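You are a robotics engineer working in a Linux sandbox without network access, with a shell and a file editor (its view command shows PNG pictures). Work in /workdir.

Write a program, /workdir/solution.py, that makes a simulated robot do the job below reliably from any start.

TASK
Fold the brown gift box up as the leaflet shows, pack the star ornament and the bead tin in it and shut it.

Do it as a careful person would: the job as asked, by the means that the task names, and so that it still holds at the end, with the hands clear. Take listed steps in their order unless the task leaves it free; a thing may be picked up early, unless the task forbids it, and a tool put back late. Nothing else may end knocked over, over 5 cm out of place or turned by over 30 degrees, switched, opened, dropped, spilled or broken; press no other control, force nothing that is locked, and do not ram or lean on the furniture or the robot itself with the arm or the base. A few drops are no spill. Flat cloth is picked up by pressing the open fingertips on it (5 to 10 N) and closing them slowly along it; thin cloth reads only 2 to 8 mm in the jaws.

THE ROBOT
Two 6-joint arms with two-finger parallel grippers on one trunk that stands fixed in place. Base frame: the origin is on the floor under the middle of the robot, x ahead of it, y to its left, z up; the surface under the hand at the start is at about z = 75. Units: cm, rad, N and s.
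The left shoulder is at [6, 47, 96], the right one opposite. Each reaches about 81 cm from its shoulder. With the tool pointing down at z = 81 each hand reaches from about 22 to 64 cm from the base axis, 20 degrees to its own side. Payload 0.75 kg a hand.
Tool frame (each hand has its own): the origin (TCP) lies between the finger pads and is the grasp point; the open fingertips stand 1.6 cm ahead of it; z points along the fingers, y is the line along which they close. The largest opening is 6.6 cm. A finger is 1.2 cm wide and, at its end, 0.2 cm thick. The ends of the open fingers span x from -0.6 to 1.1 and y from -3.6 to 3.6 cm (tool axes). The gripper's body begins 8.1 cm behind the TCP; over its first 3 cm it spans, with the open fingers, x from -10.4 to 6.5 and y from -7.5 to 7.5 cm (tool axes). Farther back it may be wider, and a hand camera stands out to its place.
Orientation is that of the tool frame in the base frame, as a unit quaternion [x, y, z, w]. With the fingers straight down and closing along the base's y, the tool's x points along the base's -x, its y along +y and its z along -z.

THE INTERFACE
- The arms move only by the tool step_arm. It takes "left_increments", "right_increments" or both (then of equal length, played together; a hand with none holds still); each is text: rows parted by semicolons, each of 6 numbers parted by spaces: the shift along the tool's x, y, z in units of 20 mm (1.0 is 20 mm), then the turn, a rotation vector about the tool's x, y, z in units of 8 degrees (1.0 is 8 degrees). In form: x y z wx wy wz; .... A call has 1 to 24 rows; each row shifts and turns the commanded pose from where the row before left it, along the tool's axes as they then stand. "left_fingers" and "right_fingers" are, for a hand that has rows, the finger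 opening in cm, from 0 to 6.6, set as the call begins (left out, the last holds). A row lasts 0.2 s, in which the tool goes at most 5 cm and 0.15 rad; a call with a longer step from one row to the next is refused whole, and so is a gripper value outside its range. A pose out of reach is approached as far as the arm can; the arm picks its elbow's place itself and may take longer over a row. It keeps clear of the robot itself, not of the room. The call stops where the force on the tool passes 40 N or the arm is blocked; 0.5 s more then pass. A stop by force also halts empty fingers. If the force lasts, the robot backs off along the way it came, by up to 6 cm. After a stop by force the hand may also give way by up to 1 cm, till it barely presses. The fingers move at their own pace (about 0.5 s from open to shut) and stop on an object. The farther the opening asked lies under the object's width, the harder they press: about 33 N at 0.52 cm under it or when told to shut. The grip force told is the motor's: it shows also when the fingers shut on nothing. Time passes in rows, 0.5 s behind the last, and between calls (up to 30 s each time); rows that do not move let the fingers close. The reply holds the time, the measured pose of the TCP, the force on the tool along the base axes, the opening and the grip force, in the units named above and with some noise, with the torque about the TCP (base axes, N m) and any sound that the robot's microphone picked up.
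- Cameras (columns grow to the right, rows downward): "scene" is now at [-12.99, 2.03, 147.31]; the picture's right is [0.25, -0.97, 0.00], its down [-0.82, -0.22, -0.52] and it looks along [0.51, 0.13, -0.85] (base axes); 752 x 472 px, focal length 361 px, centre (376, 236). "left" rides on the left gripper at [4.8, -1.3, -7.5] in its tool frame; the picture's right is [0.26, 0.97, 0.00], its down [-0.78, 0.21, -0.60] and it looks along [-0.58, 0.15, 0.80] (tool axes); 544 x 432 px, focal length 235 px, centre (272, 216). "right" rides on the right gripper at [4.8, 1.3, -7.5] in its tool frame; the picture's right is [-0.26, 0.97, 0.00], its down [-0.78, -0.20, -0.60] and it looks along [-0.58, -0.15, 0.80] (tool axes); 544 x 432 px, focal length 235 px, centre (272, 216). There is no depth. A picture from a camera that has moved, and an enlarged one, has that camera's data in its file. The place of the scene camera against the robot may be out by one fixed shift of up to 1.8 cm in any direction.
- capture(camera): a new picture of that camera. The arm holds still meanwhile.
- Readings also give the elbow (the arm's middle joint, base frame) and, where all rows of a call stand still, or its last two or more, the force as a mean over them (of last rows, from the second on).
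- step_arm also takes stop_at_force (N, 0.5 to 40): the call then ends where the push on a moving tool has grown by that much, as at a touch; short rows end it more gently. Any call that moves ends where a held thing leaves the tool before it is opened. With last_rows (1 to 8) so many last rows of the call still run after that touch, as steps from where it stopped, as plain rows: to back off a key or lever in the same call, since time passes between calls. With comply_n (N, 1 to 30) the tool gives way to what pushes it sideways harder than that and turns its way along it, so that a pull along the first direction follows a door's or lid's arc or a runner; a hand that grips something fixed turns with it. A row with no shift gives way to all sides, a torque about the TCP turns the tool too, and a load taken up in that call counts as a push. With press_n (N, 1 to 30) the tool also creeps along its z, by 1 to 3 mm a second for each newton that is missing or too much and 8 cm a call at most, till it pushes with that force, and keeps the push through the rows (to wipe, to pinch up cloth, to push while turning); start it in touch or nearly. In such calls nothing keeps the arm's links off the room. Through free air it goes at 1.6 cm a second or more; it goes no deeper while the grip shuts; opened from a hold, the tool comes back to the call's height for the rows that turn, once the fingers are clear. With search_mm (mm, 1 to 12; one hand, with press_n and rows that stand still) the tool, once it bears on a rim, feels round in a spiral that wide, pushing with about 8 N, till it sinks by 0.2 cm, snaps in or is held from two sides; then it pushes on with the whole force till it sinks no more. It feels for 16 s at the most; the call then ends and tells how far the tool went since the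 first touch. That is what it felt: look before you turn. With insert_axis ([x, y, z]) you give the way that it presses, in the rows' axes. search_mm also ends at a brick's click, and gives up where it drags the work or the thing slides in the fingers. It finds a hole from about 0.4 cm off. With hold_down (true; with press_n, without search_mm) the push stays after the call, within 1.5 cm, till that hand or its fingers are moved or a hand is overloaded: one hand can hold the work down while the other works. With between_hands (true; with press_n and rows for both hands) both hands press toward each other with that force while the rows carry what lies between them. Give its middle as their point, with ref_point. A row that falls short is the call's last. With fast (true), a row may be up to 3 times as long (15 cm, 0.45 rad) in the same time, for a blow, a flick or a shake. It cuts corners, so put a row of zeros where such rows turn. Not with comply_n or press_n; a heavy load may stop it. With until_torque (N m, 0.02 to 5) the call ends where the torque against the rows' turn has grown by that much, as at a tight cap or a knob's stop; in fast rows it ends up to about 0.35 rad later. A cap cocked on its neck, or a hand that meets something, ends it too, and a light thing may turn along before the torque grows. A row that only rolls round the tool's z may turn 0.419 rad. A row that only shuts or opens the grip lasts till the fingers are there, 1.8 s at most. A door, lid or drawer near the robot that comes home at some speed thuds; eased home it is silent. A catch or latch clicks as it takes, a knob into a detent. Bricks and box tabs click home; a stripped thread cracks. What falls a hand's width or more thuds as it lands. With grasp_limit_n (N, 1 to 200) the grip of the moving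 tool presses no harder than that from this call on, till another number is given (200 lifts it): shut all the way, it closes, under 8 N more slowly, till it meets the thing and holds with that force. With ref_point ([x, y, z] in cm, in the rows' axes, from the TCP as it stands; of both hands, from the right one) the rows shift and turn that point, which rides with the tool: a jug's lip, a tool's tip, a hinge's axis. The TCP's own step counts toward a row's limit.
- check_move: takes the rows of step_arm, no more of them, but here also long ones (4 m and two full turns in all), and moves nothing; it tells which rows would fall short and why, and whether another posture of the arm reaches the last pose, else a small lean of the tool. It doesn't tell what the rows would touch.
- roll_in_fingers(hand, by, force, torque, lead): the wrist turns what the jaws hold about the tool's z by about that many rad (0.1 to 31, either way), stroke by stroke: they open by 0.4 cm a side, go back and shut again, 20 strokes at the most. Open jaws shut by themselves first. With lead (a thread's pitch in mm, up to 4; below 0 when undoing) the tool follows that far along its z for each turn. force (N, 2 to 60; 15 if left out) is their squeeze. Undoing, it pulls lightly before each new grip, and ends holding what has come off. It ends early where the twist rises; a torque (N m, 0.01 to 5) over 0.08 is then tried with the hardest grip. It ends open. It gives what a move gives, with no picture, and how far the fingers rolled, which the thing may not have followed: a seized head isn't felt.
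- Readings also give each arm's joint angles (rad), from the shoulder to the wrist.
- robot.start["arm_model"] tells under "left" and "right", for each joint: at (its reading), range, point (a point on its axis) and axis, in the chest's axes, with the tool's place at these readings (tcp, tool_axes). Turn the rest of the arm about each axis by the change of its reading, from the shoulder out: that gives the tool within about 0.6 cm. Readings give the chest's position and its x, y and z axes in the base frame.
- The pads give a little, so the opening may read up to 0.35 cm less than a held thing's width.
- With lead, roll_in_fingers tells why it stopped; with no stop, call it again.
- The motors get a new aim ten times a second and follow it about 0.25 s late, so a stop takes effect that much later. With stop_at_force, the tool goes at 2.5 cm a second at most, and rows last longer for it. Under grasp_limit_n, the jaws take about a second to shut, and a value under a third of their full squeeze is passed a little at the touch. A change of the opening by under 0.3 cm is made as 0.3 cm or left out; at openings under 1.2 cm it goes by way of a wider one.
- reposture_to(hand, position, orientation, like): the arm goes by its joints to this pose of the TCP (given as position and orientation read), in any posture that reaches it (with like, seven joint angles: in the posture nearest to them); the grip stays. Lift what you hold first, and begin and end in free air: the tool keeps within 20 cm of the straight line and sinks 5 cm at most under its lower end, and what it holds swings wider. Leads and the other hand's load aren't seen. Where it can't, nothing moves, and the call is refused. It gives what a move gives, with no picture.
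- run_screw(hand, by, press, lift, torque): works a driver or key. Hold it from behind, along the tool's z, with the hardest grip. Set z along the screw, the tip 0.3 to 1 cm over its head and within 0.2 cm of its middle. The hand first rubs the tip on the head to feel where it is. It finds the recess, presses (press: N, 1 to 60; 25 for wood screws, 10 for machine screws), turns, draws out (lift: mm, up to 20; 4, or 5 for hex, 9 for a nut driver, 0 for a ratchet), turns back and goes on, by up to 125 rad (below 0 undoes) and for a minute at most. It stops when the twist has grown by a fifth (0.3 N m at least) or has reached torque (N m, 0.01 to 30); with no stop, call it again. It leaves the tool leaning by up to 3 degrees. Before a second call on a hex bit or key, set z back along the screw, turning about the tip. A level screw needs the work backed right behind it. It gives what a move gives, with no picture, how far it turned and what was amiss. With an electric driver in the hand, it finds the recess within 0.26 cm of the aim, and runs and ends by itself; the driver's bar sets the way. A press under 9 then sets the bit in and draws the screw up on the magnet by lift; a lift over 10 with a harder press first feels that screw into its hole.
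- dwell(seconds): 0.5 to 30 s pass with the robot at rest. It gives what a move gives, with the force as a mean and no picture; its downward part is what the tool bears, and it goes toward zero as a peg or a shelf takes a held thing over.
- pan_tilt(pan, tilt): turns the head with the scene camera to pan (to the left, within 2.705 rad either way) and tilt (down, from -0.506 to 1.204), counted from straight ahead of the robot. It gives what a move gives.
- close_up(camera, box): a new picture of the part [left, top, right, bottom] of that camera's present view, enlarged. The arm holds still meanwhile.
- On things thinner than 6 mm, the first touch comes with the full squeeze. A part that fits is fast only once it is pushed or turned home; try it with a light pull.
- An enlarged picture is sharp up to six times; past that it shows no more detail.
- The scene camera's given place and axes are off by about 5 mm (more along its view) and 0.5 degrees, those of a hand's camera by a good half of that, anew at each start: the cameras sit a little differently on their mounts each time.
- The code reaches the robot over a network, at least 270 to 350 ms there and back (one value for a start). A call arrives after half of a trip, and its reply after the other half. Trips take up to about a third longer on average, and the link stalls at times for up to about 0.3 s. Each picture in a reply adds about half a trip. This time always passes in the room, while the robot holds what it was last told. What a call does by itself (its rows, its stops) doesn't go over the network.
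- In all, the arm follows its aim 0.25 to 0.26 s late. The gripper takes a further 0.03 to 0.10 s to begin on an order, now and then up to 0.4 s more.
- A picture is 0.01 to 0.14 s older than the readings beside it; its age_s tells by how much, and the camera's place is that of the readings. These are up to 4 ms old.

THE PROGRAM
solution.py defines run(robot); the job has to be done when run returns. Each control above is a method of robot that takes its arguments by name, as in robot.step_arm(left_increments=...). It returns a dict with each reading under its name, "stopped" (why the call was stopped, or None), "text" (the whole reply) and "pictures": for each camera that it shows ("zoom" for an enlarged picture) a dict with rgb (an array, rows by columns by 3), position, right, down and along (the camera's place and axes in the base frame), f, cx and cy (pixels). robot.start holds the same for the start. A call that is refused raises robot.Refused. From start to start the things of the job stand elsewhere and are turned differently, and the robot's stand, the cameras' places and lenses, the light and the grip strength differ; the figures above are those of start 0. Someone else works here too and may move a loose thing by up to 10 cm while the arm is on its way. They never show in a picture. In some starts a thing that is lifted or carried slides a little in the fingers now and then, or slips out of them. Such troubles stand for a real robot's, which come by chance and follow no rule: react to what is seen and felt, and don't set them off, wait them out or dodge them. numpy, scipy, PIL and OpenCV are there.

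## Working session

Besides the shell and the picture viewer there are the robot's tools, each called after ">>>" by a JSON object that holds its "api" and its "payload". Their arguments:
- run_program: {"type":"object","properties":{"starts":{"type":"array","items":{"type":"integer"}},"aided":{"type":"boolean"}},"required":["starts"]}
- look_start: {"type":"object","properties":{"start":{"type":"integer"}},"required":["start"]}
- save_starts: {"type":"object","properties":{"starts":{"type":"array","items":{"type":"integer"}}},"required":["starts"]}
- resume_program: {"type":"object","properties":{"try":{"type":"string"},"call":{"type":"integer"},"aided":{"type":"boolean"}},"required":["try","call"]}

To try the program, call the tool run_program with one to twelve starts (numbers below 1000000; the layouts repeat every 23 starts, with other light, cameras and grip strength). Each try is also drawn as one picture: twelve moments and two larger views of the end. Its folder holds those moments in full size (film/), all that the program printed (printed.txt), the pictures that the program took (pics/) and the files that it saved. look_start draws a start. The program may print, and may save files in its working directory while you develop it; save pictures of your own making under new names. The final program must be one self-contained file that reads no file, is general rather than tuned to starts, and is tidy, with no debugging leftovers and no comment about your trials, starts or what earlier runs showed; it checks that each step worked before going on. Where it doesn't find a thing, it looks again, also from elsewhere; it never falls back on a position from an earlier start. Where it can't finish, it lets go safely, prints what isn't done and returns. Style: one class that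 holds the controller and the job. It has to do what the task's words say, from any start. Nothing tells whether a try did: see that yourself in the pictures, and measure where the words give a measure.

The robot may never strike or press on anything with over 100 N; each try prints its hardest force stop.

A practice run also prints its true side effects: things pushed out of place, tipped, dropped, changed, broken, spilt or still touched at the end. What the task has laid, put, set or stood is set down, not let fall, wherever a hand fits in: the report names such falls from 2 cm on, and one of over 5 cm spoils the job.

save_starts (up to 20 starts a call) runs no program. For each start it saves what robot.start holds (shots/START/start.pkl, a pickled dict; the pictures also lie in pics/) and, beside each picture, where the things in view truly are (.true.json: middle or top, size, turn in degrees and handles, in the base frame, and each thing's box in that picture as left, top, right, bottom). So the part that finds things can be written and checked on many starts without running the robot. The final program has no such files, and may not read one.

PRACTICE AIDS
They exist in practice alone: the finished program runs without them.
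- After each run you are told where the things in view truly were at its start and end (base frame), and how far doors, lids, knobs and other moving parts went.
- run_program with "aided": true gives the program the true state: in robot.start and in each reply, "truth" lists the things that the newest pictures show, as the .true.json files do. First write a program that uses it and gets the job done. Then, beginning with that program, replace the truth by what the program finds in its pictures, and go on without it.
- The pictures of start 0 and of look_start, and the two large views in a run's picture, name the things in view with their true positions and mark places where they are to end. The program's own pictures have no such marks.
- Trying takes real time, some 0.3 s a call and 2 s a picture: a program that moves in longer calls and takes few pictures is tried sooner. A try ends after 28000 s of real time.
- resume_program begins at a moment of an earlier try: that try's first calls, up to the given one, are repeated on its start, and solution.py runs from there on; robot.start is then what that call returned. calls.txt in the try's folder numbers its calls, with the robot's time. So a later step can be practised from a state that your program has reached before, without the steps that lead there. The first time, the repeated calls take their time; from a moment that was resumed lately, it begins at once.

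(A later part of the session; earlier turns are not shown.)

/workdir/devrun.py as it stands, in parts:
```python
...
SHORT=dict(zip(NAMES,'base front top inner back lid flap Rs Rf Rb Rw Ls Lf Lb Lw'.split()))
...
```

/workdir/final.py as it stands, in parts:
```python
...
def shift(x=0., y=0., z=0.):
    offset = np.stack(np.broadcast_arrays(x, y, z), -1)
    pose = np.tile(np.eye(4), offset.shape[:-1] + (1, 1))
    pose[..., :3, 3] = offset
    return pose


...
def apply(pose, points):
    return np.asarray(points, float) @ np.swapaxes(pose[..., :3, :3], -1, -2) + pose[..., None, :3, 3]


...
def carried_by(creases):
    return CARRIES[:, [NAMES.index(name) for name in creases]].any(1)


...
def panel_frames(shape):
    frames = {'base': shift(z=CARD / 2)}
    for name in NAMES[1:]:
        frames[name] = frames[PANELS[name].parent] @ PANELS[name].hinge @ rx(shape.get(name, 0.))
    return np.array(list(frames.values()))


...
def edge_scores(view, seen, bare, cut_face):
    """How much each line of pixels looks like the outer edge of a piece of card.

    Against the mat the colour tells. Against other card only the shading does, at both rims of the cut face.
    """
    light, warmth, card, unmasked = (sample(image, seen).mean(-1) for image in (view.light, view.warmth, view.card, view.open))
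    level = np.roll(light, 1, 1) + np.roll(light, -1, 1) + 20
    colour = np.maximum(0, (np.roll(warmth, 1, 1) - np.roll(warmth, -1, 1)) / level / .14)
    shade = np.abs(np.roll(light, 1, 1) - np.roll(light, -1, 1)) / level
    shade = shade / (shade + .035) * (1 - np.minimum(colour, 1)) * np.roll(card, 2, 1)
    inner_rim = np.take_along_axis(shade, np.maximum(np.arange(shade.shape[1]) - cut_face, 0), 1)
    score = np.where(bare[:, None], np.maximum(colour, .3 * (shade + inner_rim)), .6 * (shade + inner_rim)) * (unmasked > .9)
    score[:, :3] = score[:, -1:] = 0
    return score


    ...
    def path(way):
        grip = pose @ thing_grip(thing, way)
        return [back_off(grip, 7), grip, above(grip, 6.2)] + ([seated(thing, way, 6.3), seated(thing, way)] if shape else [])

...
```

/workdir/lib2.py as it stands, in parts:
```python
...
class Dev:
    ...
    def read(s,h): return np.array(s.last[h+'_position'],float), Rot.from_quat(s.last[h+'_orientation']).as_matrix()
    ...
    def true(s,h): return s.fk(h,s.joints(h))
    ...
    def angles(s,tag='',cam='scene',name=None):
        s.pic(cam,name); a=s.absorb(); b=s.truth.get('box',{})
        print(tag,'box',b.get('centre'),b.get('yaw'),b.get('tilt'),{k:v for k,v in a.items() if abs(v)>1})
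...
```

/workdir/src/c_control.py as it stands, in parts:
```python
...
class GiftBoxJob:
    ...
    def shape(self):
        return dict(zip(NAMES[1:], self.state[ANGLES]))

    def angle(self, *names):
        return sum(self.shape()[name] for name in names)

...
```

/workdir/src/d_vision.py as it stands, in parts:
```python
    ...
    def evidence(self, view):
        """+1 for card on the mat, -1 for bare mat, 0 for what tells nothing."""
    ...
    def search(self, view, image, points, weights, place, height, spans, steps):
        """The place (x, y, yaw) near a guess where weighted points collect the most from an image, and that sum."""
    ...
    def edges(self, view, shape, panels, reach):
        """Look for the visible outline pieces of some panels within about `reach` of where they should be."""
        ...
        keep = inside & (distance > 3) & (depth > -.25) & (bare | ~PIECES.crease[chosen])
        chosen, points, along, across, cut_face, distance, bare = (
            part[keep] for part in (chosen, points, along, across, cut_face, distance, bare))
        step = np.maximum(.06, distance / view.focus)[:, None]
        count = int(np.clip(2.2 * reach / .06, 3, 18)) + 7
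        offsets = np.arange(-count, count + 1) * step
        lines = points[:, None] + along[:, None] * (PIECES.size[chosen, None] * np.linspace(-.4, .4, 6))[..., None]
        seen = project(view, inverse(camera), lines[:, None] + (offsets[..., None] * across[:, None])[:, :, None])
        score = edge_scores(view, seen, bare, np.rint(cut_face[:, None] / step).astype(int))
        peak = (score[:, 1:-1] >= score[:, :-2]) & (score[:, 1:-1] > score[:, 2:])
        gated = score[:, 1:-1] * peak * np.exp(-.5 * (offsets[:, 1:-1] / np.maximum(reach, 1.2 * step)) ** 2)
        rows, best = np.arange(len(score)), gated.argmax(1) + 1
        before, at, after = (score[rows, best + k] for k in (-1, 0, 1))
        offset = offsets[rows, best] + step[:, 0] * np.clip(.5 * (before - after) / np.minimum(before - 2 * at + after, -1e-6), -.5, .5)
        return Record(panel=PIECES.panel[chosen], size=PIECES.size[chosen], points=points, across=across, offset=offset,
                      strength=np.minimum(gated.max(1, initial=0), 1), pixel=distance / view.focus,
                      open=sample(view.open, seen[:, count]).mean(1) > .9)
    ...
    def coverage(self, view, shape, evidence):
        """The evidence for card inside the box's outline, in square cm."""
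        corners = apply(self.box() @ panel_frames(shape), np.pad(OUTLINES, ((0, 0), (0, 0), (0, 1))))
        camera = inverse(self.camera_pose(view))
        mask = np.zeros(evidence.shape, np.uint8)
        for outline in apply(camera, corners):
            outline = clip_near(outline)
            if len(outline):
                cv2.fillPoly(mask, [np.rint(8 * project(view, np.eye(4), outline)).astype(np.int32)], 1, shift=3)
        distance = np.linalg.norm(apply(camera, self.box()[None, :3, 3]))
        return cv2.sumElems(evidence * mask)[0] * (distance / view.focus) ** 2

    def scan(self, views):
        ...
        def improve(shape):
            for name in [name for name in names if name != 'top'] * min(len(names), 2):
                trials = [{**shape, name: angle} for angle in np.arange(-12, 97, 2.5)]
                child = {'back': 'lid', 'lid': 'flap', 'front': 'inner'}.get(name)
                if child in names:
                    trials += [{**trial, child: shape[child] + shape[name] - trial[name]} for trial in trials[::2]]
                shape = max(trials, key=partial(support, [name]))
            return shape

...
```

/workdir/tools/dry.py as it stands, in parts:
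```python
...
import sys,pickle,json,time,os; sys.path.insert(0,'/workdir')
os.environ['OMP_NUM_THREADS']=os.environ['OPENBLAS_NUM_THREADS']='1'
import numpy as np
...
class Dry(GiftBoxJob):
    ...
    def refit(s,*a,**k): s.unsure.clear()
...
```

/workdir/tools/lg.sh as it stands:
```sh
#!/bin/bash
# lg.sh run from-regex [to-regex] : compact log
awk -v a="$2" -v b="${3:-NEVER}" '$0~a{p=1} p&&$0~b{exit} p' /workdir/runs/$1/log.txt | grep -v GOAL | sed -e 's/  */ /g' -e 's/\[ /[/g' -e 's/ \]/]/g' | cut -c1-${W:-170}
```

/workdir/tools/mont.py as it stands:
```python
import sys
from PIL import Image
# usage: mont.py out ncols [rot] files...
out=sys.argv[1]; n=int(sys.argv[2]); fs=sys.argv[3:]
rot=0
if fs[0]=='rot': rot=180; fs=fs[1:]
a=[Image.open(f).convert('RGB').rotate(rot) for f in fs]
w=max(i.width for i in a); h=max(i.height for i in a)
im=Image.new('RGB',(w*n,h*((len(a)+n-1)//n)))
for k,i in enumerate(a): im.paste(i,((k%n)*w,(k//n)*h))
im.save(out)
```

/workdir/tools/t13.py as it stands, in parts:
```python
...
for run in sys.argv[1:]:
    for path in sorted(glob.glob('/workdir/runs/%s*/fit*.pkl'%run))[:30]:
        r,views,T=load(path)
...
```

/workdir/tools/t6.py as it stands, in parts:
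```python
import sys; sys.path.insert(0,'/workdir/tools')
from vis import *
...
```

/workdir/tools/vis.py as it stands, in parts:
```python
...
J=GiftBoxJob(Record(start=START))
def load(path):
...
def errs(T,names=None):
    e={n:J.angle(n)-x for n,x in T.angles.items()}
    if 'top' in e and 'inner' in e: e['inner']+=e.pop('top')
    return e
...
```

```bash
cd /workdir && python tools/mont.py m.png 3 runs/077_start59/t03.png runs/077_start59/t06.png runs/077_start59/t09.png runs/077_start57/t07.png runs/077_start57/t08.png runs/077_start57/t09.png; grep -A3 '"star ornament"\|"bead tin"' shots/13/pics/000_scene.true.json | head -5; python - <<'EOF'
import json
t=json.load(open('/workdir/shots/13/pics/000_scene.true.json'))
for k in (t if isinstance(t,list) else t['things']):
    if k['name'] in('star ornament','bead tin','ornament board'): print(k)
EOF
grep -h "thing [0-9]* star\|op [345]\.[0-9]*/1[0-9]" runs/077_start{47,49,55,57,64}/log.txt | cut -c1-150 | head -5; for s in 47 49 55 57 64; do echo $s; W=120 tools/lg.sh 077_start$s "GOAL pack the star" | grep "op [345]\.[0-9]*/1[0-9]" | awk '{print $6}' | tr '\n' ' '; done
```

```text
{"time_s": 0.0, "things": [{"name": "brown gift box", "centre": [48.4, -24.7, 75.1], "size": [15.3, 16.3, 0.3], "yaw": -134.0, "tilt": 0, "foot_top_z": [75.0, 75.3], "box": [446, 236, 532, 305]}, {"name": "star ornament", "centre": [42.5, 7.2, 76.4], "size": [5.5, 5.2, 1.7], "yaw": 115.0, "tilt": 0, "foot_top_z": [75.6, 77.3], "box": [353, 267, 374, 288]}, {"name": "brown gift box inside", "top": [48.5, -24.8, 75.3], "size": [12.6, 12.6], "yaw": -134.0}, {"name": "bead tin", "centre": [33.5, 4.7, 76.4], "size": [4.8, 4.8, 1.7], "yaw": 105.0, "tilt": 0, "foot_top_z": [75.6, 77.3], "box": [361, 298, 381, 319]}, {"name": "brown gift box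 right side", "centre": [41.3, -32.1, 75.1], "moves": "turns", "axis": [-0.72, 0.69, 0.0], "pivot": [43.1, -30.2, 75.1], "now": -0.0, "shut_open": [90.0, 0.0], "box": [496, 268, 550, 318]}, {"name": "brown gift box right back ear", "centre": [49.0, -39.4, 75.1], "handles": [[50.9, -40.6, 75.1]], "moves": "turns", "axis": [-0.69, -0.72, 0.0], "pivot": [46.9, -37.5, 75.1], "now": 0.0, "shut_open": [90.0, 0.0], "box": [533, 257, 557, 279]}, {"name": "brown gift box right front ear", "centre": [33.5, -24.6, 75.1], "handles": [[32.2, -22.7, 75.1]], "moves": "turns", "axis": [0.69, 0.72, 0.0], "pivot": [35.6, -26.7, 75.1], "now": -0.0, "shut_open": [90.0, 0.0], "box": [482, 304, 514, 330]}, {"name": "paint dabber", "centre": [39.0, -54.5, 78.9], "size": [3.2, 3.2, 7.8], "yaw": 90.0, "tilt": 0, "foot_top_z": [75.0, 82.8], "box": [615, 284, 642, 311]}, {"name": "brown gift box back wall", "centre": [56.1, -32.1, 75.1], "moves": "turns", "axis": [-0.69, -0.72, 0.0], "pivot": [54.2, -30.3, 75.1], "now": -0.0, "shut_open": [90.0, 0.0], "box": [484, 227, 543, 268]}, {"name": "brown gift box front wall", "centre": [40.6, -17.3, 75.1], "moves": "turns", "axis": [0.69, 0.72, 0.0], "pivot": [42.5, -19.0, 75.1], "now": -0.0, "shut_open": [90.0, 0.0], "box": [432, 267, 495, 318]}, {"name": "ornament board", "centre": [37.9, 5.9, 75.3], "size": [8.0, 18.0, 0.6], "yaw": 105.0, "tilt": 0, "foot_top_z": [75.0, 75.6], "box": [346, 264, 392, 331]}, {"name": "orange beaker", "centre": [49.0, -56.0, 77.3], "size": [7.2, 7.0, 4.5], "yaw": 90.0, "tilt": 0, "foot_top_z": [75.0, 79.5], "box": [599, 250, 637, 282]}, {"name": "brown gift box wall top", "centre": [38.5, -15.3, 75.1], "moves": "turns", "axis": [0.69, 0.72, 0.0], "pivot": [38.8, -15.5, 75.1], "now": -0.0, "shut_open": [90.0, 0.0], "box":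 [432, 279, 481, 318]}, {"name": "brown gift box right lid wing", "centre": [57.4, -46.0, 75.1], "handles": [[57.2, -47.9, 75.1]], "moves": "turns", "axis": [-0.72, 0.69, 0.0], "pivot": [58.5, -44.4, 75.1], "now": 0.0, "shut_open": [90.0, 0.0], "box": [543, 231, 580, 258]}, {"name": "brown gift box inner wall", "centre": [36.5, -13.3, 75.1], "handles": [[35.2, -12.1, 75.1]], "moves": "turns", "axis": [0.69, 0.72, 0.0], "pivot": [38.3, -15.0, 75.1], "now": 0.0, "shut_open": [90.0, 0.0], "box": [419, 280, 480, 331]}, {"name": "brown gift box lid", "centre": [63.5, -39.2, 75.1], "moves": "turns", "axis": [-0.69, -0.72, 0.0], "pivot": [57.9, -33.9, 75.1], "now": 0.0, "shut_open": [90.0, 0.0], "box": [496, 203, 567, 256]}]}
{'name': 'star ornament', 'centre': [42.5, 7.2, 76.4], 'size': [5.5, 5.2, 1.7], 'yaw': 115.0, 'tilt': 0, 'foot_top_z': [75.6, 77.3], 'box': [353, 267, 374, 288]}
{'name': 'bead tin', 'centre': [33.5, 4.7, 76.4], 'size': [4.8, 4.8, 1.7], 'yaw': 105.0, 'tilt': 0, 'foot_top_z': [75.6, 77.3], 'box': [361, 298, 381, 319]}
{'name': 'ornament board', 'centre': [37.9, 5.9, 75.3], 'size': [8.0, 18.0, 0.6], 'yaw': 105.0, 'tilt': 0, 'foot_top_z': [75.0, 75.6], 'box': [346, 264, 392, 331]}
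[38 112s]   move r op 4.93/10 r0.3 tip [-10.02  -6.01   0.1 ] miss [-0.3 -0.  -0. ] F [-2  0 18]
[39 117s]   move r op 4.30/10 r43.8 tip [-9.39 -5.99  1.72] miss [-0.4  0.  -0.2] F [-11  -5  23]
[103 261s]   move r op 5.02/10 r-0.0 tip [9.74 0.14 0.18] miss [-0.   0.1 -0. ] F [ 2  2 17]
[104 266s]   move r op 4.30/10 r43.0 tip [ 8.84 -0.1   1.76] miss [-0.1 -0.1 -0.3] F [-1 -1 17]
[217 527s]   move r op 5.94/10 r0.3 tip [-1.2  15.76  0.23] miss [ 0. -0. -0.] F [ 4  5 15]
47
4.75/12 4.75/12 4.75/12 4.75/12 4.75/12 4.75/12 4.73/12 4.73/12 4.73/12 4.73/12 4.73/12 4.73/13 4.73/12 4.73/13 4.73/12 4.73/12 4.73/12 4.66/12 4.66/12 4.66/12 4.66/12 4.66/12 4.66/12 4.66/13 49
3.19/15 3.17/15 3.17/15 4.77/12 4.77/12 4.77/12 4.77/12 4.77/12 4.77/12 3.21/12 4.71/12 4.71/12 4.71/12 4.71/13 4.71/12 4.71/12 4.71/12 4.71/12 4.65/12 4.65/12 4.65/12 4.65/12 4.65/12 4.65/13 55
4.71/12 4.71/11 4.71/11 4.71/12 4.71/12 4.71/12 4.71/11 4.67/13 4.67/13 4.67/13 4.67/12 4.67/12 4.67/13 4.67/13 4.67/13 57
4.70/14 4.70/14 4.70/13 4.70/14 4.70/14 4.70/14 4.70/13 4.63/12 4.63/12 4.63/13 64
4.54/14 4.54/14 4.52/14 4.52/14 4.52/14 4.52/14 4.52/14 4.52/14 4.66/13 4.66/12 4.66/12 4.66/12 4.66/12 
```

View /workdir/m.png

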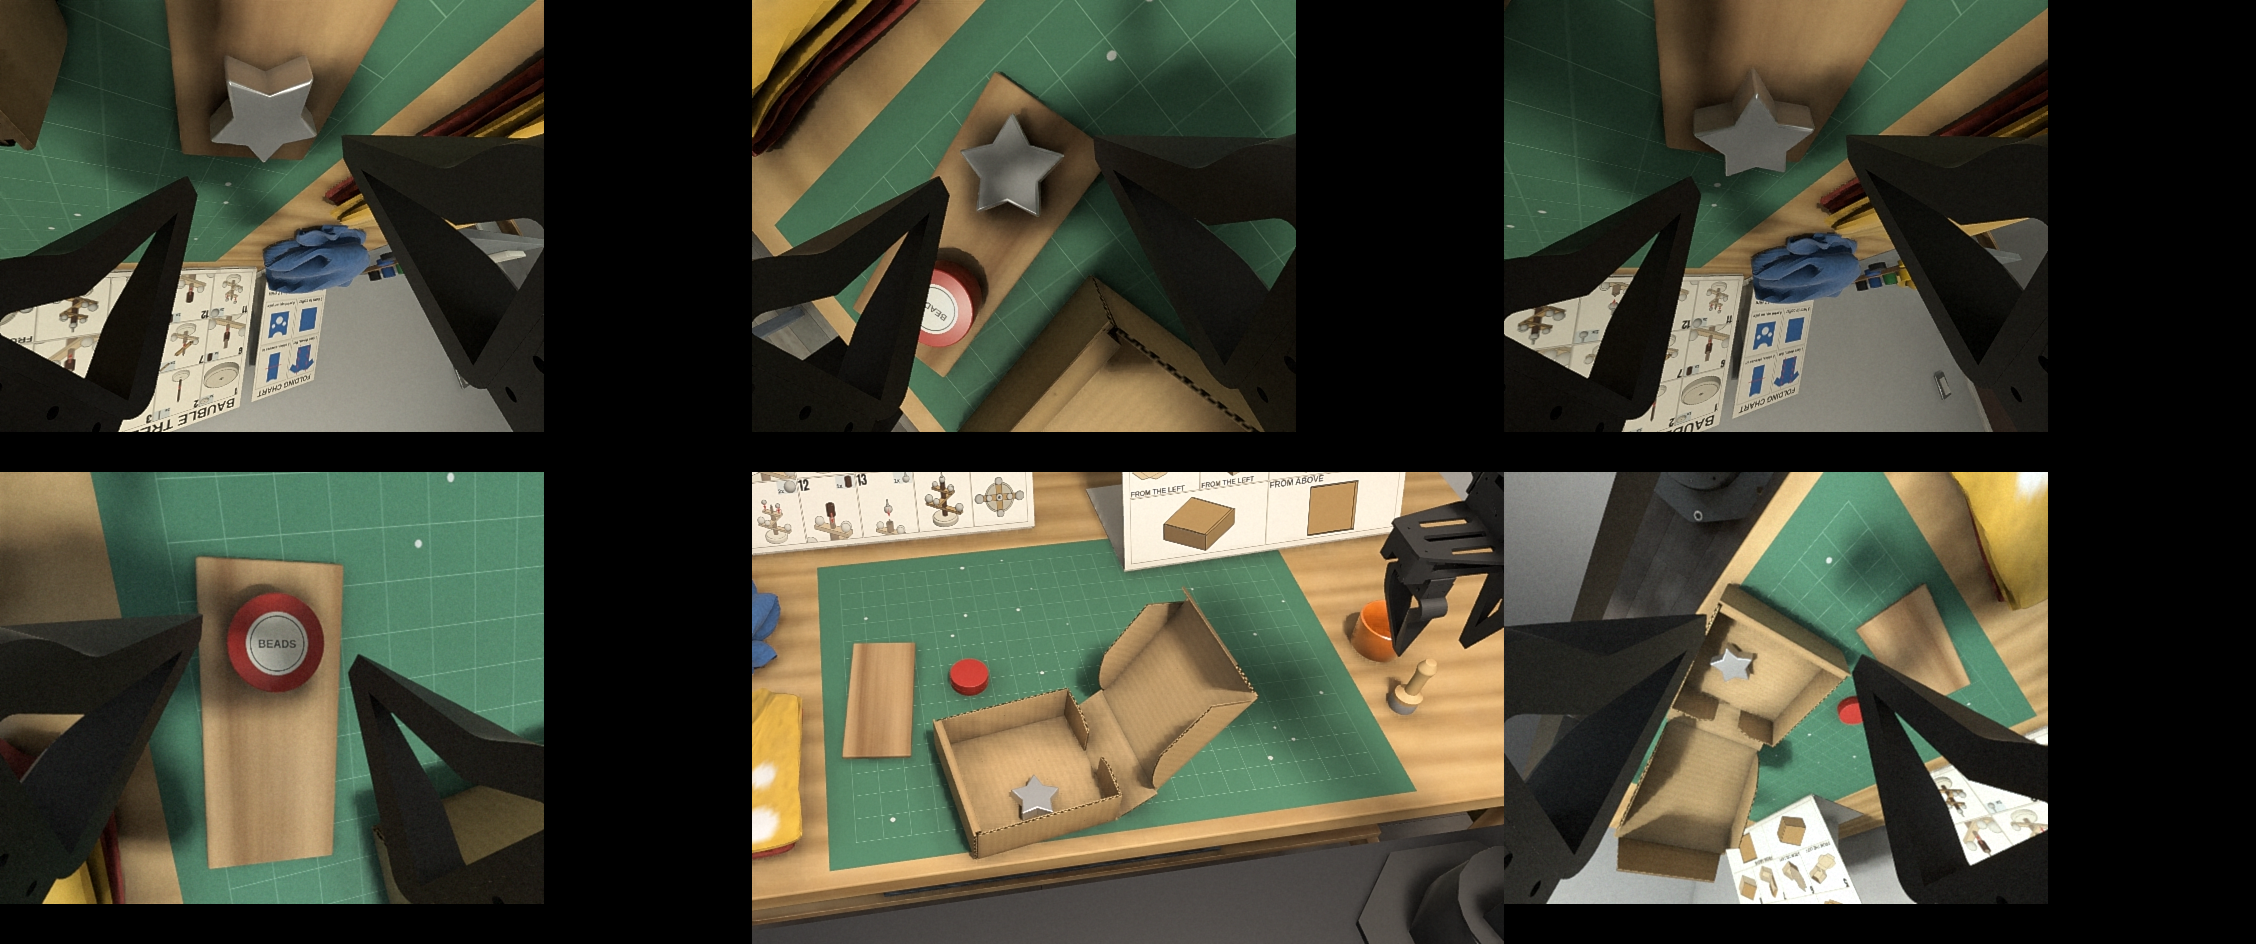

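```bash
cd /workdir && W=175 tools/lg.sh 077_start52 "GOAL fold the right side" | awk '/GOAL|BEGIN|fit|haul/ || /op [0-9.]*\/[1-9]/' | head -62
```

```text
[13 33s] BEGIN pinch right side [47.9 -2.4 13.8] cost 1.7 ['left 6 22.5 180']
[16 69s] fit 4 ls 0s true [48.7 -2.9 13.] perr [-0.1 0.1 0.1] | 
[21 79s] move l op 5.72/8 r-1.7 tip [-9.92 6.24 0.15] miss [-0. 0.2 -0.] F [-1 1 22]
[28 97s] fit 5 sl 0s true [48.4 -2.8 13.] perr [0.1 -0. 0.1] | Rs=0(-1)
[28 97s] BEGIN pinch right side [48.5 -2.8 13.1] cost 1.9 ['left 6 22.5 180']
[31 103s] fit 6 ls 0s true [48.4 -2.8 13.] perr [0.1 -0. 0.1] | 
[39 117s] move l op 5.63/9 r-1.9 tip [-9.96 6.16 0.15] miss [-0. 0.2 -0.] F [-2 2 21]
[46 134s] fit 7 sl 0s true [48.2 -2.7 13.] perr [0.1 -0.1 0.2] | Rs=0(-1)
[46 134s] BEGIN pinch right side [48.3 -2.8 13.2] cost 1.8 ['left 6 22.5 180']
[49 141s] fit 8 ls 0s true [48.2 -2.7 13.] perr [0.1 -0.1 0.2] | 
[54 150s] move l op 6.60/1 r-1.8 tip [-10.4 6.18 0.19] miss [-0.1 0.2 -0.] F [3 -6 14]
[55 152s] move l op 5.54/5 r-2.2 tip [-9.96 6.21 0.18] miss [-0. 0.2 -0.1] F [-1 0 18]
[62 170s] fit 9 sl 0s true [48. -2.6 13.] perr [0.1 -0.1 0.4] | Rs=0(-1)
[62 170s] BEGIN pinch right side [48.1 -2.7 13.4] cost 1.8 ['left 6 22.5 180']
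[65 176s] fit 10 ls 0s true [48. -2.6 13.] perr [0.1 -0.1 0.3] | 
[72 187s] move l op 6.58/1 r-1.9 tip [-10.37 6.22 0.13] miss [-0. 0.2 0.] F [2 -6 13]
[73 189s] move l op 5.57/8 r-1.8 tip [-9.94 6.24 0.11] miss [-0. 0.2 -0.] F [-3 2 21]
[80 208s] fit 11 sl 0s true [47.9 -2.5 14.] perr [0. -0.2 -0.6] | Rs=0(-2)
[80 208s] BEGIN pinch right side [47.9 -2.7 13.4] cost 1.7 ['left 6 22.5 180']
[83 214s] fit 12 ls 0s true [47.9 -2.5 14.] perr [0. -0.2 -0.6] | 
[91 227s] move l op 5.61/6 r-2.1 tip [-10.02 6.19 0.13] miss [-0.1 0.2 -0.] F [-1 1 23]
[98 245s] fit 13 sl 0s true [47.6 -2.5 14.] perr [0.1 -0.1 -0.3] | Rs=0(-1)
[98 245s] BEGIN pinch right side [47.7 -2.6 13.7] cost 2.1 ['left 6 15 0']
[102 254s] fit 14 ls 0s true [47.6 -2.5 14.] perr [0.1 -0.1 -0.4] | 
[107 263s] move l op 6.60/1 r-1.9 tip [-10.42 6.1 0.05] miss [-0.1 0.1 -0.] F [3 -7 15]
[108 265s] move l op 5.54/9 r-2.0 tip [-10.04 6.15 0.03] miss [-0.1 0.2 -0.] F [-1 0 23]
[109 270s] move l op 4.88/5 r41.5 tip [-9.42 6.1 1.8] miss [-0.3 0.1 -0.3] F [-6 9 24]
[116 286s] fit 15 sl 0s true [48.7 -1.9 18.] perr [0.1 -0.1 -0.2] | Rs=21(-2)
[116 286s] BEGIN pinch right side [48.8 -2. 17.8] cost 1.6 ['left 6 22.5 180']
[119 291s] fit 16 ls 0s true [48.7 -1.9 18.] perr [0.1 -0.1 -0.3] | 
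[127 305s] move l op 4.93/8 r0.5 tip [-9.97 6.06 0.23] miss [-0.2 0.1 -0.] F [-1 2 15]
[128 310s] move l op 4.42/10 r43.6 tip [-9.2 5.95 1.79] miss [-0.4 -0. -0.3] F [-4 7 20]
[134 324s] fit 17 sl 0s true [49. -1.7 19.] perr [0.1 -0.1 0.] | Rs=35(-0)
[134 324s] BEGIN pinch right side [49.1 -1.8 19.] cost 3.0 ['left 6 22.5 180']
[138 330s] fit 18 ls 0s true [49. -1.7 19.] perr [0.1 -0.1 0.1] | 
[142 337s] move l op 3.72/3 r-0.1 tip [-9.68 6.12 0.31] miss [-0.1 0.1 -0.2] F [0 -2 2]
[143 340s] move l op 0.22/20 r-0.2 tip [-7.94 5.89 2.44] miss [-0.3 -0.1 0.] F [-2 3 2]
[144 342s] move l op 0.20/33 r-0.2 tip [-7.91 5.88 2.44] miss [-0.3 -0.1 0.] F [-2 4 1]
[145 344s] move l op 0.20/33 r-0.5 tip [-13.21 5.24 2.25] miss [0.2 0.2 -0.2] F [0 3 2]
[145 344s] haul left [49.1 -1.8 19.1] -> [44.5 -1.5 37.5]
[146 348s] move l op 0.18/33 r42.5 tip [-6. 6.38 0.55] miss [-0.1 0.4 -1.] F [-1 3 14]
[148 358s] move l op 0.18/33 r-8.0 tip [-7.89 5.97 2.31] miss [0.1 -0. -0.1] F [1 5 1]
[149 362s] move l op 0.18/32 r-8.2 tip [-0.37 10.93 2.6] miss [0. -0.2 0.2] F [-1 2 1]
[149 362s] haul left [44.5 -1.5 37.5] -> [42.5 -1.5 -22.5]
[153 370s] fit 19 sl 0s true [42.2 -1.6 -22.] perr [0. -0.1 -0.6] | Rs=76(-1)
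[153 370s] BEGIN bend right side [42.2 -1.7 -22.6] cost 0.9 ['right -6 -7.5 0']
[156 376s] fit 20 rs 0s true [42.2 -1.6 -22.] perr [-0.1 -0.1 -0.5] | 
[159 381s] move r op 0.18/33 r-15.3 tip [-8.57 -5.76 3.1] miss [-0.1 0.2 0.1] F [0 -3 1]
[160 385s] move r op 0.20/33 r43.8 tip [-5.59 -5.8 2.08] miss [-0.3 0.2 0.] F [-1 -2 20]
[162 395s] move r op 0.18/33 r-7.7 tip [-8.16 -5.79 3.16] miss [-0.1 0.2 0.] F [1 5 -1]
[163 397s] move r op 0.18/34 r-8.0 tip [-8.08 -5.46 3.17] miss [-0.3 0.2 0.] F [0 -2 1]
[163 397s] haul right [42.1 -1.7 -22.5] -> [42.5 -1.5 -22.5]
[167 404s] fit 21 sr 0s true [43. -1.6 -23.] perr [-0. -0.1 0.5] | Rs=81(-10)
[167 404s] BEGIN bend right side [43. -1.7 -22.5] cost 1.0 ['right -6 -7.5 0']
[170 410s] fit 22 rs 0s true [43. -1.6 -23.] perr [0. -0.1 0.6] | Rs=81(-9)
[175 418s] move r op 0.18/33 r-17.5 tip [-8.58 -5.85 3.05] miss [-0. 0.2 0.] F [-1 -2 1]
[176 422s] move r op 0.20/33 r43.7 tip [-5.57 -5.94 1.85] miss [-0.3 0.1 -0.2] F [-2 -4 20]
[178 431s] move r op 0.18/33 r-7.8 tip [-8.1 -5.89 3.1] miss [-0. 0.1 -0.] F [0 5 -2]
[179 434s] move r op 0.18/32 r-8.2 tip [-8.52 -5.99 3.17] miss [0.1 0. 0.] F [1 0 1]
[179 434s] haul right [43. -1.7 -22.4] -> [42.5 -1.5 -22.5]
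[183 441s] fit 23 sr 0s true [43.2 -1.8 -23.] perr [0.1 -0.1 0.1] | Rs=82(-11) Rw=0(+3)
[183 441s] BEGIN bend right side [43.3 -1.9 -22.9] cost 1.0 ['right -6 -7.5 0']
```

```bash
cd /workdir && W=200 tools/lg.sh 077_start61 "BEGIN ear left front" "BEGIN push" | awk '/GOAL|BEGIN|fit|haul/' | head -30; W=200 tools/lg.sh 077_start61 "BEGIN curl" "BEGIN push" | grep move | head -14 | tail -11
```

```text
[231 540s] BEGIN ear left front ear [40.6 -18.2 9.] cost 2.8 ['right 6 0', 'left -4 11 34 135 45 180']
[235 549s] fit 29 ls 0s true [41.1 -18.3 9.] perr [-0.4 0. -0.3] | 
[243 563s] fit 30 r 0s true [41.1 -18.3 9.] perr [-0.3 -0.1 -0.3] | 
[260 605s] fit 31 slr 0s true [41. -18.4 9.] perr [-0.4 -0. -0.2] | Lf=83(-0)
[260 605s] BEGIN curl [40.6 -18.4 8.8] cost 4.1 ['left 0 8 0']
[264 612s] fit 32 ls 0s true [41. -18.4 9.] perr [-0.4 0. -0.2] | 
[271 625s] haul left [40.6 -18.4 8.8] -> [40.5 -7. 52.5]
[274 632s] fit 33 r 0s true [40.9 -7.1 53.] perr [-0.4 0.1 -0.6] | front=-0(+0) top=27(-8) inner=79(+8)
[287 660s] fit 34 slr 3s true [40.9 -7.1 53.] perr [-0.4 0. -0.3] | front=25(+2) top=13(-10) inner=41(+8) Rb=69(+18)
[291 670s] fit 35 rs 0s true [40.9 -7.1 53.] perr [-0.4 0. -0.2] | Rb=69(+17)
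[298 681s] haul right [40.5 -7.1 52.8] -> [44.5 -10. 52.5]
[302 688s] fit 36 sr 0s true [44.7 -9.9 53.] perr [-0.3 0.1 -0.3] | Rb=69(+17)
[269 619s] move l op 0.23/33 r-46.1 tip [0.03 16.28 2.22] miss [0. -0.5 0.6] F [-1 2 8]
[270 622s] move l op 0.18/33 r-14.3 tip [0.27 14.52 3.52] miss [0.3 -0.2 0.1] F [-3 5 3]
[271 625s] move l op 0.18/33 r-14.5 tip [-8.37 21.72 3.63] miss [0.2 -0.1 0.2] F [2 -5 0]
[272 627s] move l op 0.18/33 r15.8 tip [0.04 12.96 3.46] miss [0. -0.1 0.] F [2 6 5]
[276 636s] move l op 0.18/33 r16.1 tip [0.06 12.95 3.44] miss [0. -0.1 -0.] F [1 5 4] r op 0.00/26 r-13.7 tip [-3.05 -4.09 1.12] miss [-0. -0.1 0.] F [-5 1 1]
[277 637s] move l op 0.18/34 r16.1 tip [0.07 12.94 3.43] miss [0.1 -0.1 -0.] F [1 4 4] r op 0.00/26 r-14.0 tip [-2.95 -4.12 0.31] miss [0.1 -0.1 0.] F [1 -1 12]
[278 639s] move l op 0.18/33 r15.3 tip [0.07 10.67 7.77] miss [0.1 -0.3 0.1] F [3 11 -2] r op 0.00/26 r-14.0 tip [-2.96 -4.13 0.31] miss [0. -0.1 0.] F [1 -1 13]
[280 646s] move l op 0.18/33 r-10.3 tip [-0. 13.81 5.82] miss [-0. -0.1 0.1] F [-3 -6 -2] r op 0.00/26 r-14.0 tip [-2.95 -4.13 0.31] miss [0.1 -0.1 0.] F [1 -1 13]
[293 673s] move r op 2.51/0 r-12.4 tip [-8.98 -0.05 5.93] miss [-0.1 -0.1 0.1] F [3 0 -1]
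[294 674s] move r op 2.51/0 r-12.7 tip [-8.97 -0.22 5.81] miss [-0.1 -0.2 -0.] F [0 -1 2]
[295 675s] move r op 2.51/0 r-12.0 tip [-9.03 -0.03 5.81] miss [-0.1 -0. -0.] F [-2 1 0]
```

```bash
cd /workdir && cat tools/vis.py; python tools/vis.py 077_start52 21 23; cat > tools/pinches.py <<'EOF'
import sys,glob,re
rows=[]
for d in sorted(glob.glob('/workdir/runs/0[7-9]*')+glob.glob('/workdir/runs/1*')):
    if d.split('/')[-1][:3]<sys.argv[1]: continue
    try: L=open(d+'/log.txt').read().split('\n')
    except FileNotFoundError: continue
    cur=None
    for l in L:
        m=re.search(r'GOAL (.*) lack (-?\d+)',l)
        if m: lack=int(m[2]); goal=m[1]
        m=re.search(r"BEGIN pinch (\w+).*\['(\w+) (\S+) (\S+) (\S+)'",l)
        if m: cur=(m[1],m[2],float(m[3]),float(m[4]),float(m[5]),(24 if m[1]=='inner' else 77)-lack)
        m=re.search(r" fit .*\| .*(Rs|Ls|inner)=(-?\d+)",l)
        if cur and m and {'Rs':'right','Ls':'left','inner':'inner'}[m[1]]==cur[0]:
            if cur[5]<4: rows.append((abs(cur[3]),cur[0],cur[1],cur[2],cur[3],cur[4],int(m[2]),d.split('/')[-1]))
            cur=None
for lean in sorted({r[0] for r in rows}):
    for kind in ('right','left','inner'):
        rr=[r for r in rows if r[0]==lean and r[1]==kind]
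        if rr: print(lean,kind,' '.join('%d'%r[6]+('' if r[6]>8 else '(%s,%g,%g,%g)'%(r[7][2:].replace('_start','/'),r[3],r[4],r[5])) for r in rr))
EOF
python tools/pinches.py 073
```

```text
"""Offline replay of saved fits. usage: vis.py run fitno... (draws overlay) | import"""
import sys,glob; sys.path.insert(0,'/workdir')
from devrun import *
START=pickle.load(open('/workdir/shots/0/start.pkl','rb'))
J=GiftBoxJob(Record(start=START))
def load(path):
    r=pickle.load(open(path,'rb')); J.state=r['state'].copy(); J.spread=r['spread'].copy(); J.mat=r['mat']; J.clutter=r['clutter']
    J.unsure=dict(r['unsure']) if isinstance(r['unsure'],dict) else None
    if J.unsure is None:
        n=int(path[-7:-4]); prev=path[:-7]+'%03d.pkl'%(n-1)
        old=pickle.load(open(prev,'rb'))['after'] if os.path.exists(prev) else r['state']
        J.unsure={k:old[3+NAMES.index(k)-1] for k in r['unsure']}
    for h in HANDS: J.arms[h].mount=r['mount'][h]
    views=[]
    for v in r['views']:
        p=dict(v['pic']); p['rgb']=cv2.imdecode(p['rgb'],1); w=develop(v['camera'],p); w.joints=v['joints']; w.rgb=p['rgb']; views.append(w)
    T=parse([v['truth'] for v in sorted(r['views'],key=lambda v:v['camera'])]); return r,views,T
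def draw(view,reach=.14,shape=None):
    k=float(os.environ.get('K',1)); im=cv2.resize(view.rgb[...,::-1],None,fx=k,fy=k,interpolation=cv2.INTER_CUBIC)
    f=J.edges(view,shape or J.shape(),np.ones(len(NAMES),bool),reach)
    a=(J.pixels(view,f.points)+.5)*k-.5; b=(J.pixels(view,f.points+f.across*f.offset[:,None])+.5)*k-.5
    for p,q,s in zip(a,b,f.strength):
        cv2.circle(im,tuple(np.rint(p*8).astype(int)),12,(255,0,0) if s>.2 else (0,0,255),-1,cv2.LINE_AA,3)
        if s>.2: cv2.circle(im,tuple(np.rint(q*8).astype(int)),8,(0,255,255),-1,cv2.LINE_AA,3)
    return im
def errs(T,names=None):
    e={n:J.angle(n)-x for n,x in T.angles.items()}
    if 'top' in e and 'inner' in e: e['inner']+=e.pop('top')
    return e
def show(T,r):
    e=errs(T); return '%s '%(J.state[PLACE]-T.place if T.place is not None else '')+' '.join('%s=%.0f(%+.0f)'%(SHORT[n],T.angles[n],x) for n,x in e.items() if n in r['unsure'] or abs(x)>2.5)
if __name__=='__main__':
    ims=[]
    for n in sys.argv[2:]:
        r,views,T=load(glob.glob('/workdir/runs/%s*/fit%03d.pkl'%(sys.argv[1],int(n)))[0]); t=time.time(); J.refit(views,r.get('released',True)); print(n,show(T,r),'%.1fs'%(time.time()-t)); ims+=[draw(v) for v in views if v.camera[0] in os.environ.get('C','slr')]
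    W=max(i.shape[1] for i in ims); H=max(i.shape[0] for i in ims); ims=[np.pad(i,((0,H-i.shape[0]),(0,W-i.shape[1]),(0,0))) for i in ims]; ims+=[ims[0]*0]*(len(ims)%2*(len(ims)>1))
    cv2.imwrite('/workdir/m.png',np.vstack([np.hstack(ims[k:k+2]) for k in range(0,len(ims),2)]))
21 [-0.  -0.1  0.5] Rs=81(-10) 0.3s
23 [ 0.1 -0.1  0.1] Rs=82(-11) Rw=0(+3) 0.3s
0.0 right 22 0(6/25,0,0,0) 27 24 22 22 22 21 23 22 22
0.0 left 22 21 25 0(6/34,0,0,180) 5(6/34,0,0,180) 23 20 23 11 23 23
0.0 inner 15 -1(6/25,0,0,0) 4(6/34,0,0,0) 2(6/36,0,0,0) -1(7/57,0,0,0)
7.5 right 22
7.5 inner -1(7/47,0,-7.5,0) 2(7/61,0,-7.5,0) 19
15.0 right 22 24 21
15.0 left 7(6/26,0,15,0) 23
22.5 right 0(7/52,6,22.5,180) 0(7/52,6,22.5,180) 0(7/52,6,22.5,180) 0(7/52,6,22.5,180) 0(7/52,6,22.5,180)
22.5 left 14
22.5 inner 13
30.0 inner 16 1(7/64,-1.2,-30,0) 1(7/64,-1.2,-30,0)
```

View /workdir/m.png

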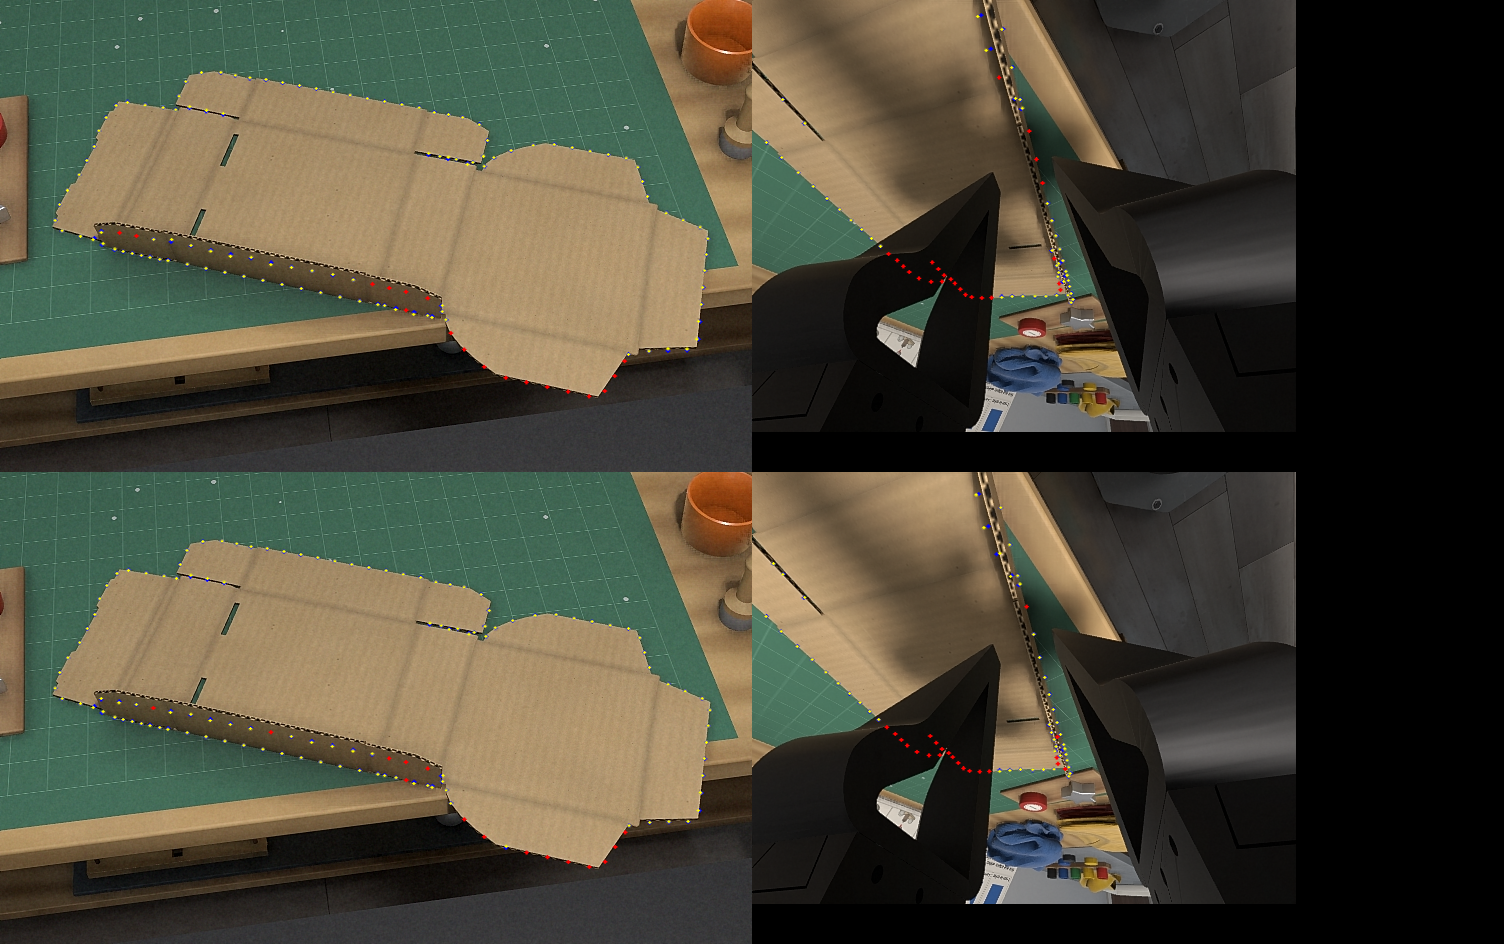

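```bash
cd /workdir && cat > /tmp/t.py <<'EOF'
import sys; sys.path.insert(0,'/workdir/tools')
from vis import *
r,views,T=load('/workdir/runs/077_start52/fit021.pkl')
print(J.unsure,J.angle('right side'))
osc=J.scan
def scan(v):
    print('before scan',J.angle('right side'),J.state[PLACE]); 
    for a in np.arange(62,92,2.5):
        sh={**J.shape(),'right side':a}; o=[]
        for view in v:
            f=J.edges(view,sh,carried_by(['right side']),.12); o+=[(f.size*f.open*(f.strength-.3)).sum(),.5*J.coverage(view,sh,J.evidence(view))]
        print(a,np.array(o))
    osc(v); print('after scan',J.angle('right side'))
J.scan=scan
J.refit(views,True); print(J.angle('right side'))
EOF
python /tmp/t.py; ls runs | tail -30 | tr '\n' ' '; ls tools
```

```text
{'right side': np.float64(74.99549063226539)} 80.0
before scan 79.9728192134142 [ 43.   -1.7 -22.7]
62.0 [ 16.8 314.2  -4.  270.1]
64.5 [ 13.6 314.2  -5.8 273.8]
67.0 [ 14.8 314.3  -1.6 277.8]
69.5 [ 12.8 314.3   7.3 281.9]
72.0 [ 14.5 314.3   8.4 280. ]
74.5 [ 13.7 314.3   0.7 276.9]
77.0 [ 18.3 314.2  10.5 275.8]
79.5 [ 28.6 314.2   6.1 275.7]
82.0 [ 21.  314.2  -2.3 275.7]
84.5 [ 16.  314.2  -3.6 275.6]
87.0 [  7.8 314.2  -2.9 275.6]
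89.5 [  7.6 314.2  -0.5 275.5]
after scan 70.5
71.34710515448303
069_start0 070_start2 070_start3 070_start5 070_start8 071_start1 071_start2 071_start3 071_start8 072_start1 072_start2 072_start3 072_start4 073_start3 074_start3 075_start3 076_start24 076_start25 076_start26 076_start27 076_start34 076_start36 077_start47 077_start49 077_start52 077_start55 077_start57 077_start59 077_start61 077_start64 __pycache__
build.py
dry.py
ed.py
geo.py
lay.py
lg.sh
mk.py
mock.py
mont.py
out.sh
ov.py
pinches.py
rect.py
sum.py
t1.py
t10.py
t11.py
t12.py
t13.py
t2.py
t3.py
t4.py
t5.py
t6.py
t7.py
t8.py
t9.py
tips.py
top.py
vis.py
```

```bash
cd /workdir && cat > tools/ev.py <<'EOF'
"""ev.py variant runs... : replay released fits, report errors of unsure creases"""
import os; os.environ['OMP_NUM_THREADS']=os.environ['OPENBLAS_NUM_THREADS']='1'
import sys; sys.path.insert(0,'/workdir/tools')
from vis import *
import final, multiprocessing as mp
cv2.setNumThreads(1)
if sys.argv[1]!='-': exec(open(sys.argv[1]).read())
def one(p):
    r=pickle.load(open(p,'rb'))
    if not r.get('released') or not r['unsure'] or r['step']=='shut' and not os.environ.get('SHUT'): return None
    r,views,T=load(p); J.engaged=r['engaged']; J.clicks=int(r['known'].get('front',0)>85 and r['known'].get('top',0)>65)
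    J.refit(views,True); e=errs(T)
    return p,{n:(T.angles[n],x) for n,x in e.items() if n in r['unsure']}
if __name__=='__main__':
    files=sorted(f for a in sys.argv[2:] for f in glob.glob('/workdir/runs/%s*/fit*.pkl'%a)); t=time.time()
    with mp.Pool(2) as P: R=[x for x in P.map(one,files,8) if x]
    by={}
    for p,e in R:
        for n,(a,x) in e.items(): by.setdefault(n.replace('right ','').replace('left ',''),[]).append(x)
    print(len(R),'fits %.0fs'%(time.time()-t),' '.join('%s n%d %+.1f/%.1f'%(n,len(v),np.median(v),np.mean(np.abs(v))) for n,v in by.items()))
    bad=['%s/%s:'%(p.split('/')[-2][1:].replace('_start','/'),p[-6:-4])+','.join('%s=%.0f%+.0f'%(SHORT[n],a,x) for n,(a,x) in e.items() if abs(x)>5) for p,e in R if any(abs(x)>5 for a,x in e.values())]
    print(len(bad),' '.join(bad))
EOF
python tools/ev.py - 076 077
```

```text
252 fits 129s side n123 -0.7/1.6 back ear n28 +0.8/0.8 inner n45 -0.2/2.8 front ear n26 +0.2/0.7 front n36 +0.3/1.0 back n10 +0.4/0.9 lid n12 -0.8/1.3 flap n27 +0.6/0.8 wing n15 -0.3/1.1
7 76/34/23:Ls=80+11 77/52/21:Rs=81-10 77/52/23:Rs=82-11 77/52/25:Rs=82-12 77/52/27:Rs=82-12 77/57/13:Ls=11-6 77/57/47:inner=106-84
```

```bash
cd /workdir && cat > /tmp/vbase.py <<'EOF'
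import inspect,textwrap
def patch(obj,name,*pairs):
    src=textwrap.dedent(inspect.getsource(getattr(obj,name)))
    for a,b in pairs:
        assert a in src,a; src=src.replace(a,b)
    ns={}; exec(src,final.__dict__,ns); setattr(obj,name,ns[name])
HILL=lambda k:patch(final,'edge_scores',('shade / (shade + .035)','shade ** 2 / (shade ** 2 + %g ** 2)'%k))
FINE=lambda:patch(final.GiftBoxJob,'scan',('np.arange(-12, 97, 2.5)]','np.r_[np.arange(-12, 97, 2.5), shape[name] + np.arange(-5, 5.1, 1)]]'))
THICK=lambda:patch(final.GiftBoxJob,'coverage',("corners = apply(self.box() @ panel_frames(shape), np.pad(OUTLINES, ((0, 0), (0, 0), (0, 1))))",
  "corners = np.vstack([apply(self.box() @ panel_frames(shape) @ shift(z=z), np.pad(OUTLINES, ((0, 0), (0, 0), (0, 1)))) for z in (-CARD/2,CARD/2)])"))
EOF
(cat /tmp/vbase.py; echo "HILL(.03)") > /tmp/v1.py; (cat /tmp/vbase.py; echo "FINE();THICK()") > /tmp/v2.py;  (cat /tmp/vbase.py; echo "HILL(.03);FINE();THICK()") > /tmp/v3.py
for v in 1 2 3; do python tools/ev.py /tmp/v$v.py 076 077; done
```

```text
252 fits 122s side n123 -0.8/1.5 back ear n28 +0.8/0.9 inner n45 -0.1/2.8 front ear n26 +0.2/0.5 front n36 +0.3/1.0 back n10 +0.5/1.0 lid n12 -0.8/1.3 flap n27 +0.6/0.8 wing n15 -0.2/1.1
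5 76/34/23:Ls=80+10 77/52/23:Rs=82-11 77/52/27:Rs=82-12 77/57/13:Ls=11-6 77/57/47:inner=106-83
252 fits 201s side n123 -0.7/1.6 back ear n28 +0.8/0.9 inner n45 -0.2/2.8 front ear n26 +0.3/0.6 front n36 +0.2/1.0 back n10 +0.4/0.9 lid n12 -0.9/1.3 flap n27 +0.6/0.8 wing n15 -0.3/1.2
6 76/34/23:Ls=80+11 77/52/23:Rs=82-11 77/52/25:Rs=82-12 77/52/27:Rs=82-12 77/57/13:Ls=11-5 77/57/47:inner=106-84
252 fits 228s side n123 -0.8/1.3 back ear n28 +0.8/0.9 inner n45 -0.0/2.8 front ear n26 +0.2/0.5 front n36 +0.2/1.0 back n10 +0.6/1.0 lid n12 -0.8/1.4 flap n27 +0.7/0.9 wing n15 -0.5/1.1
3 76/34/23:Ls=80+10 77/57/13:Ls=11-6 77/57/47:inner=106-83
```

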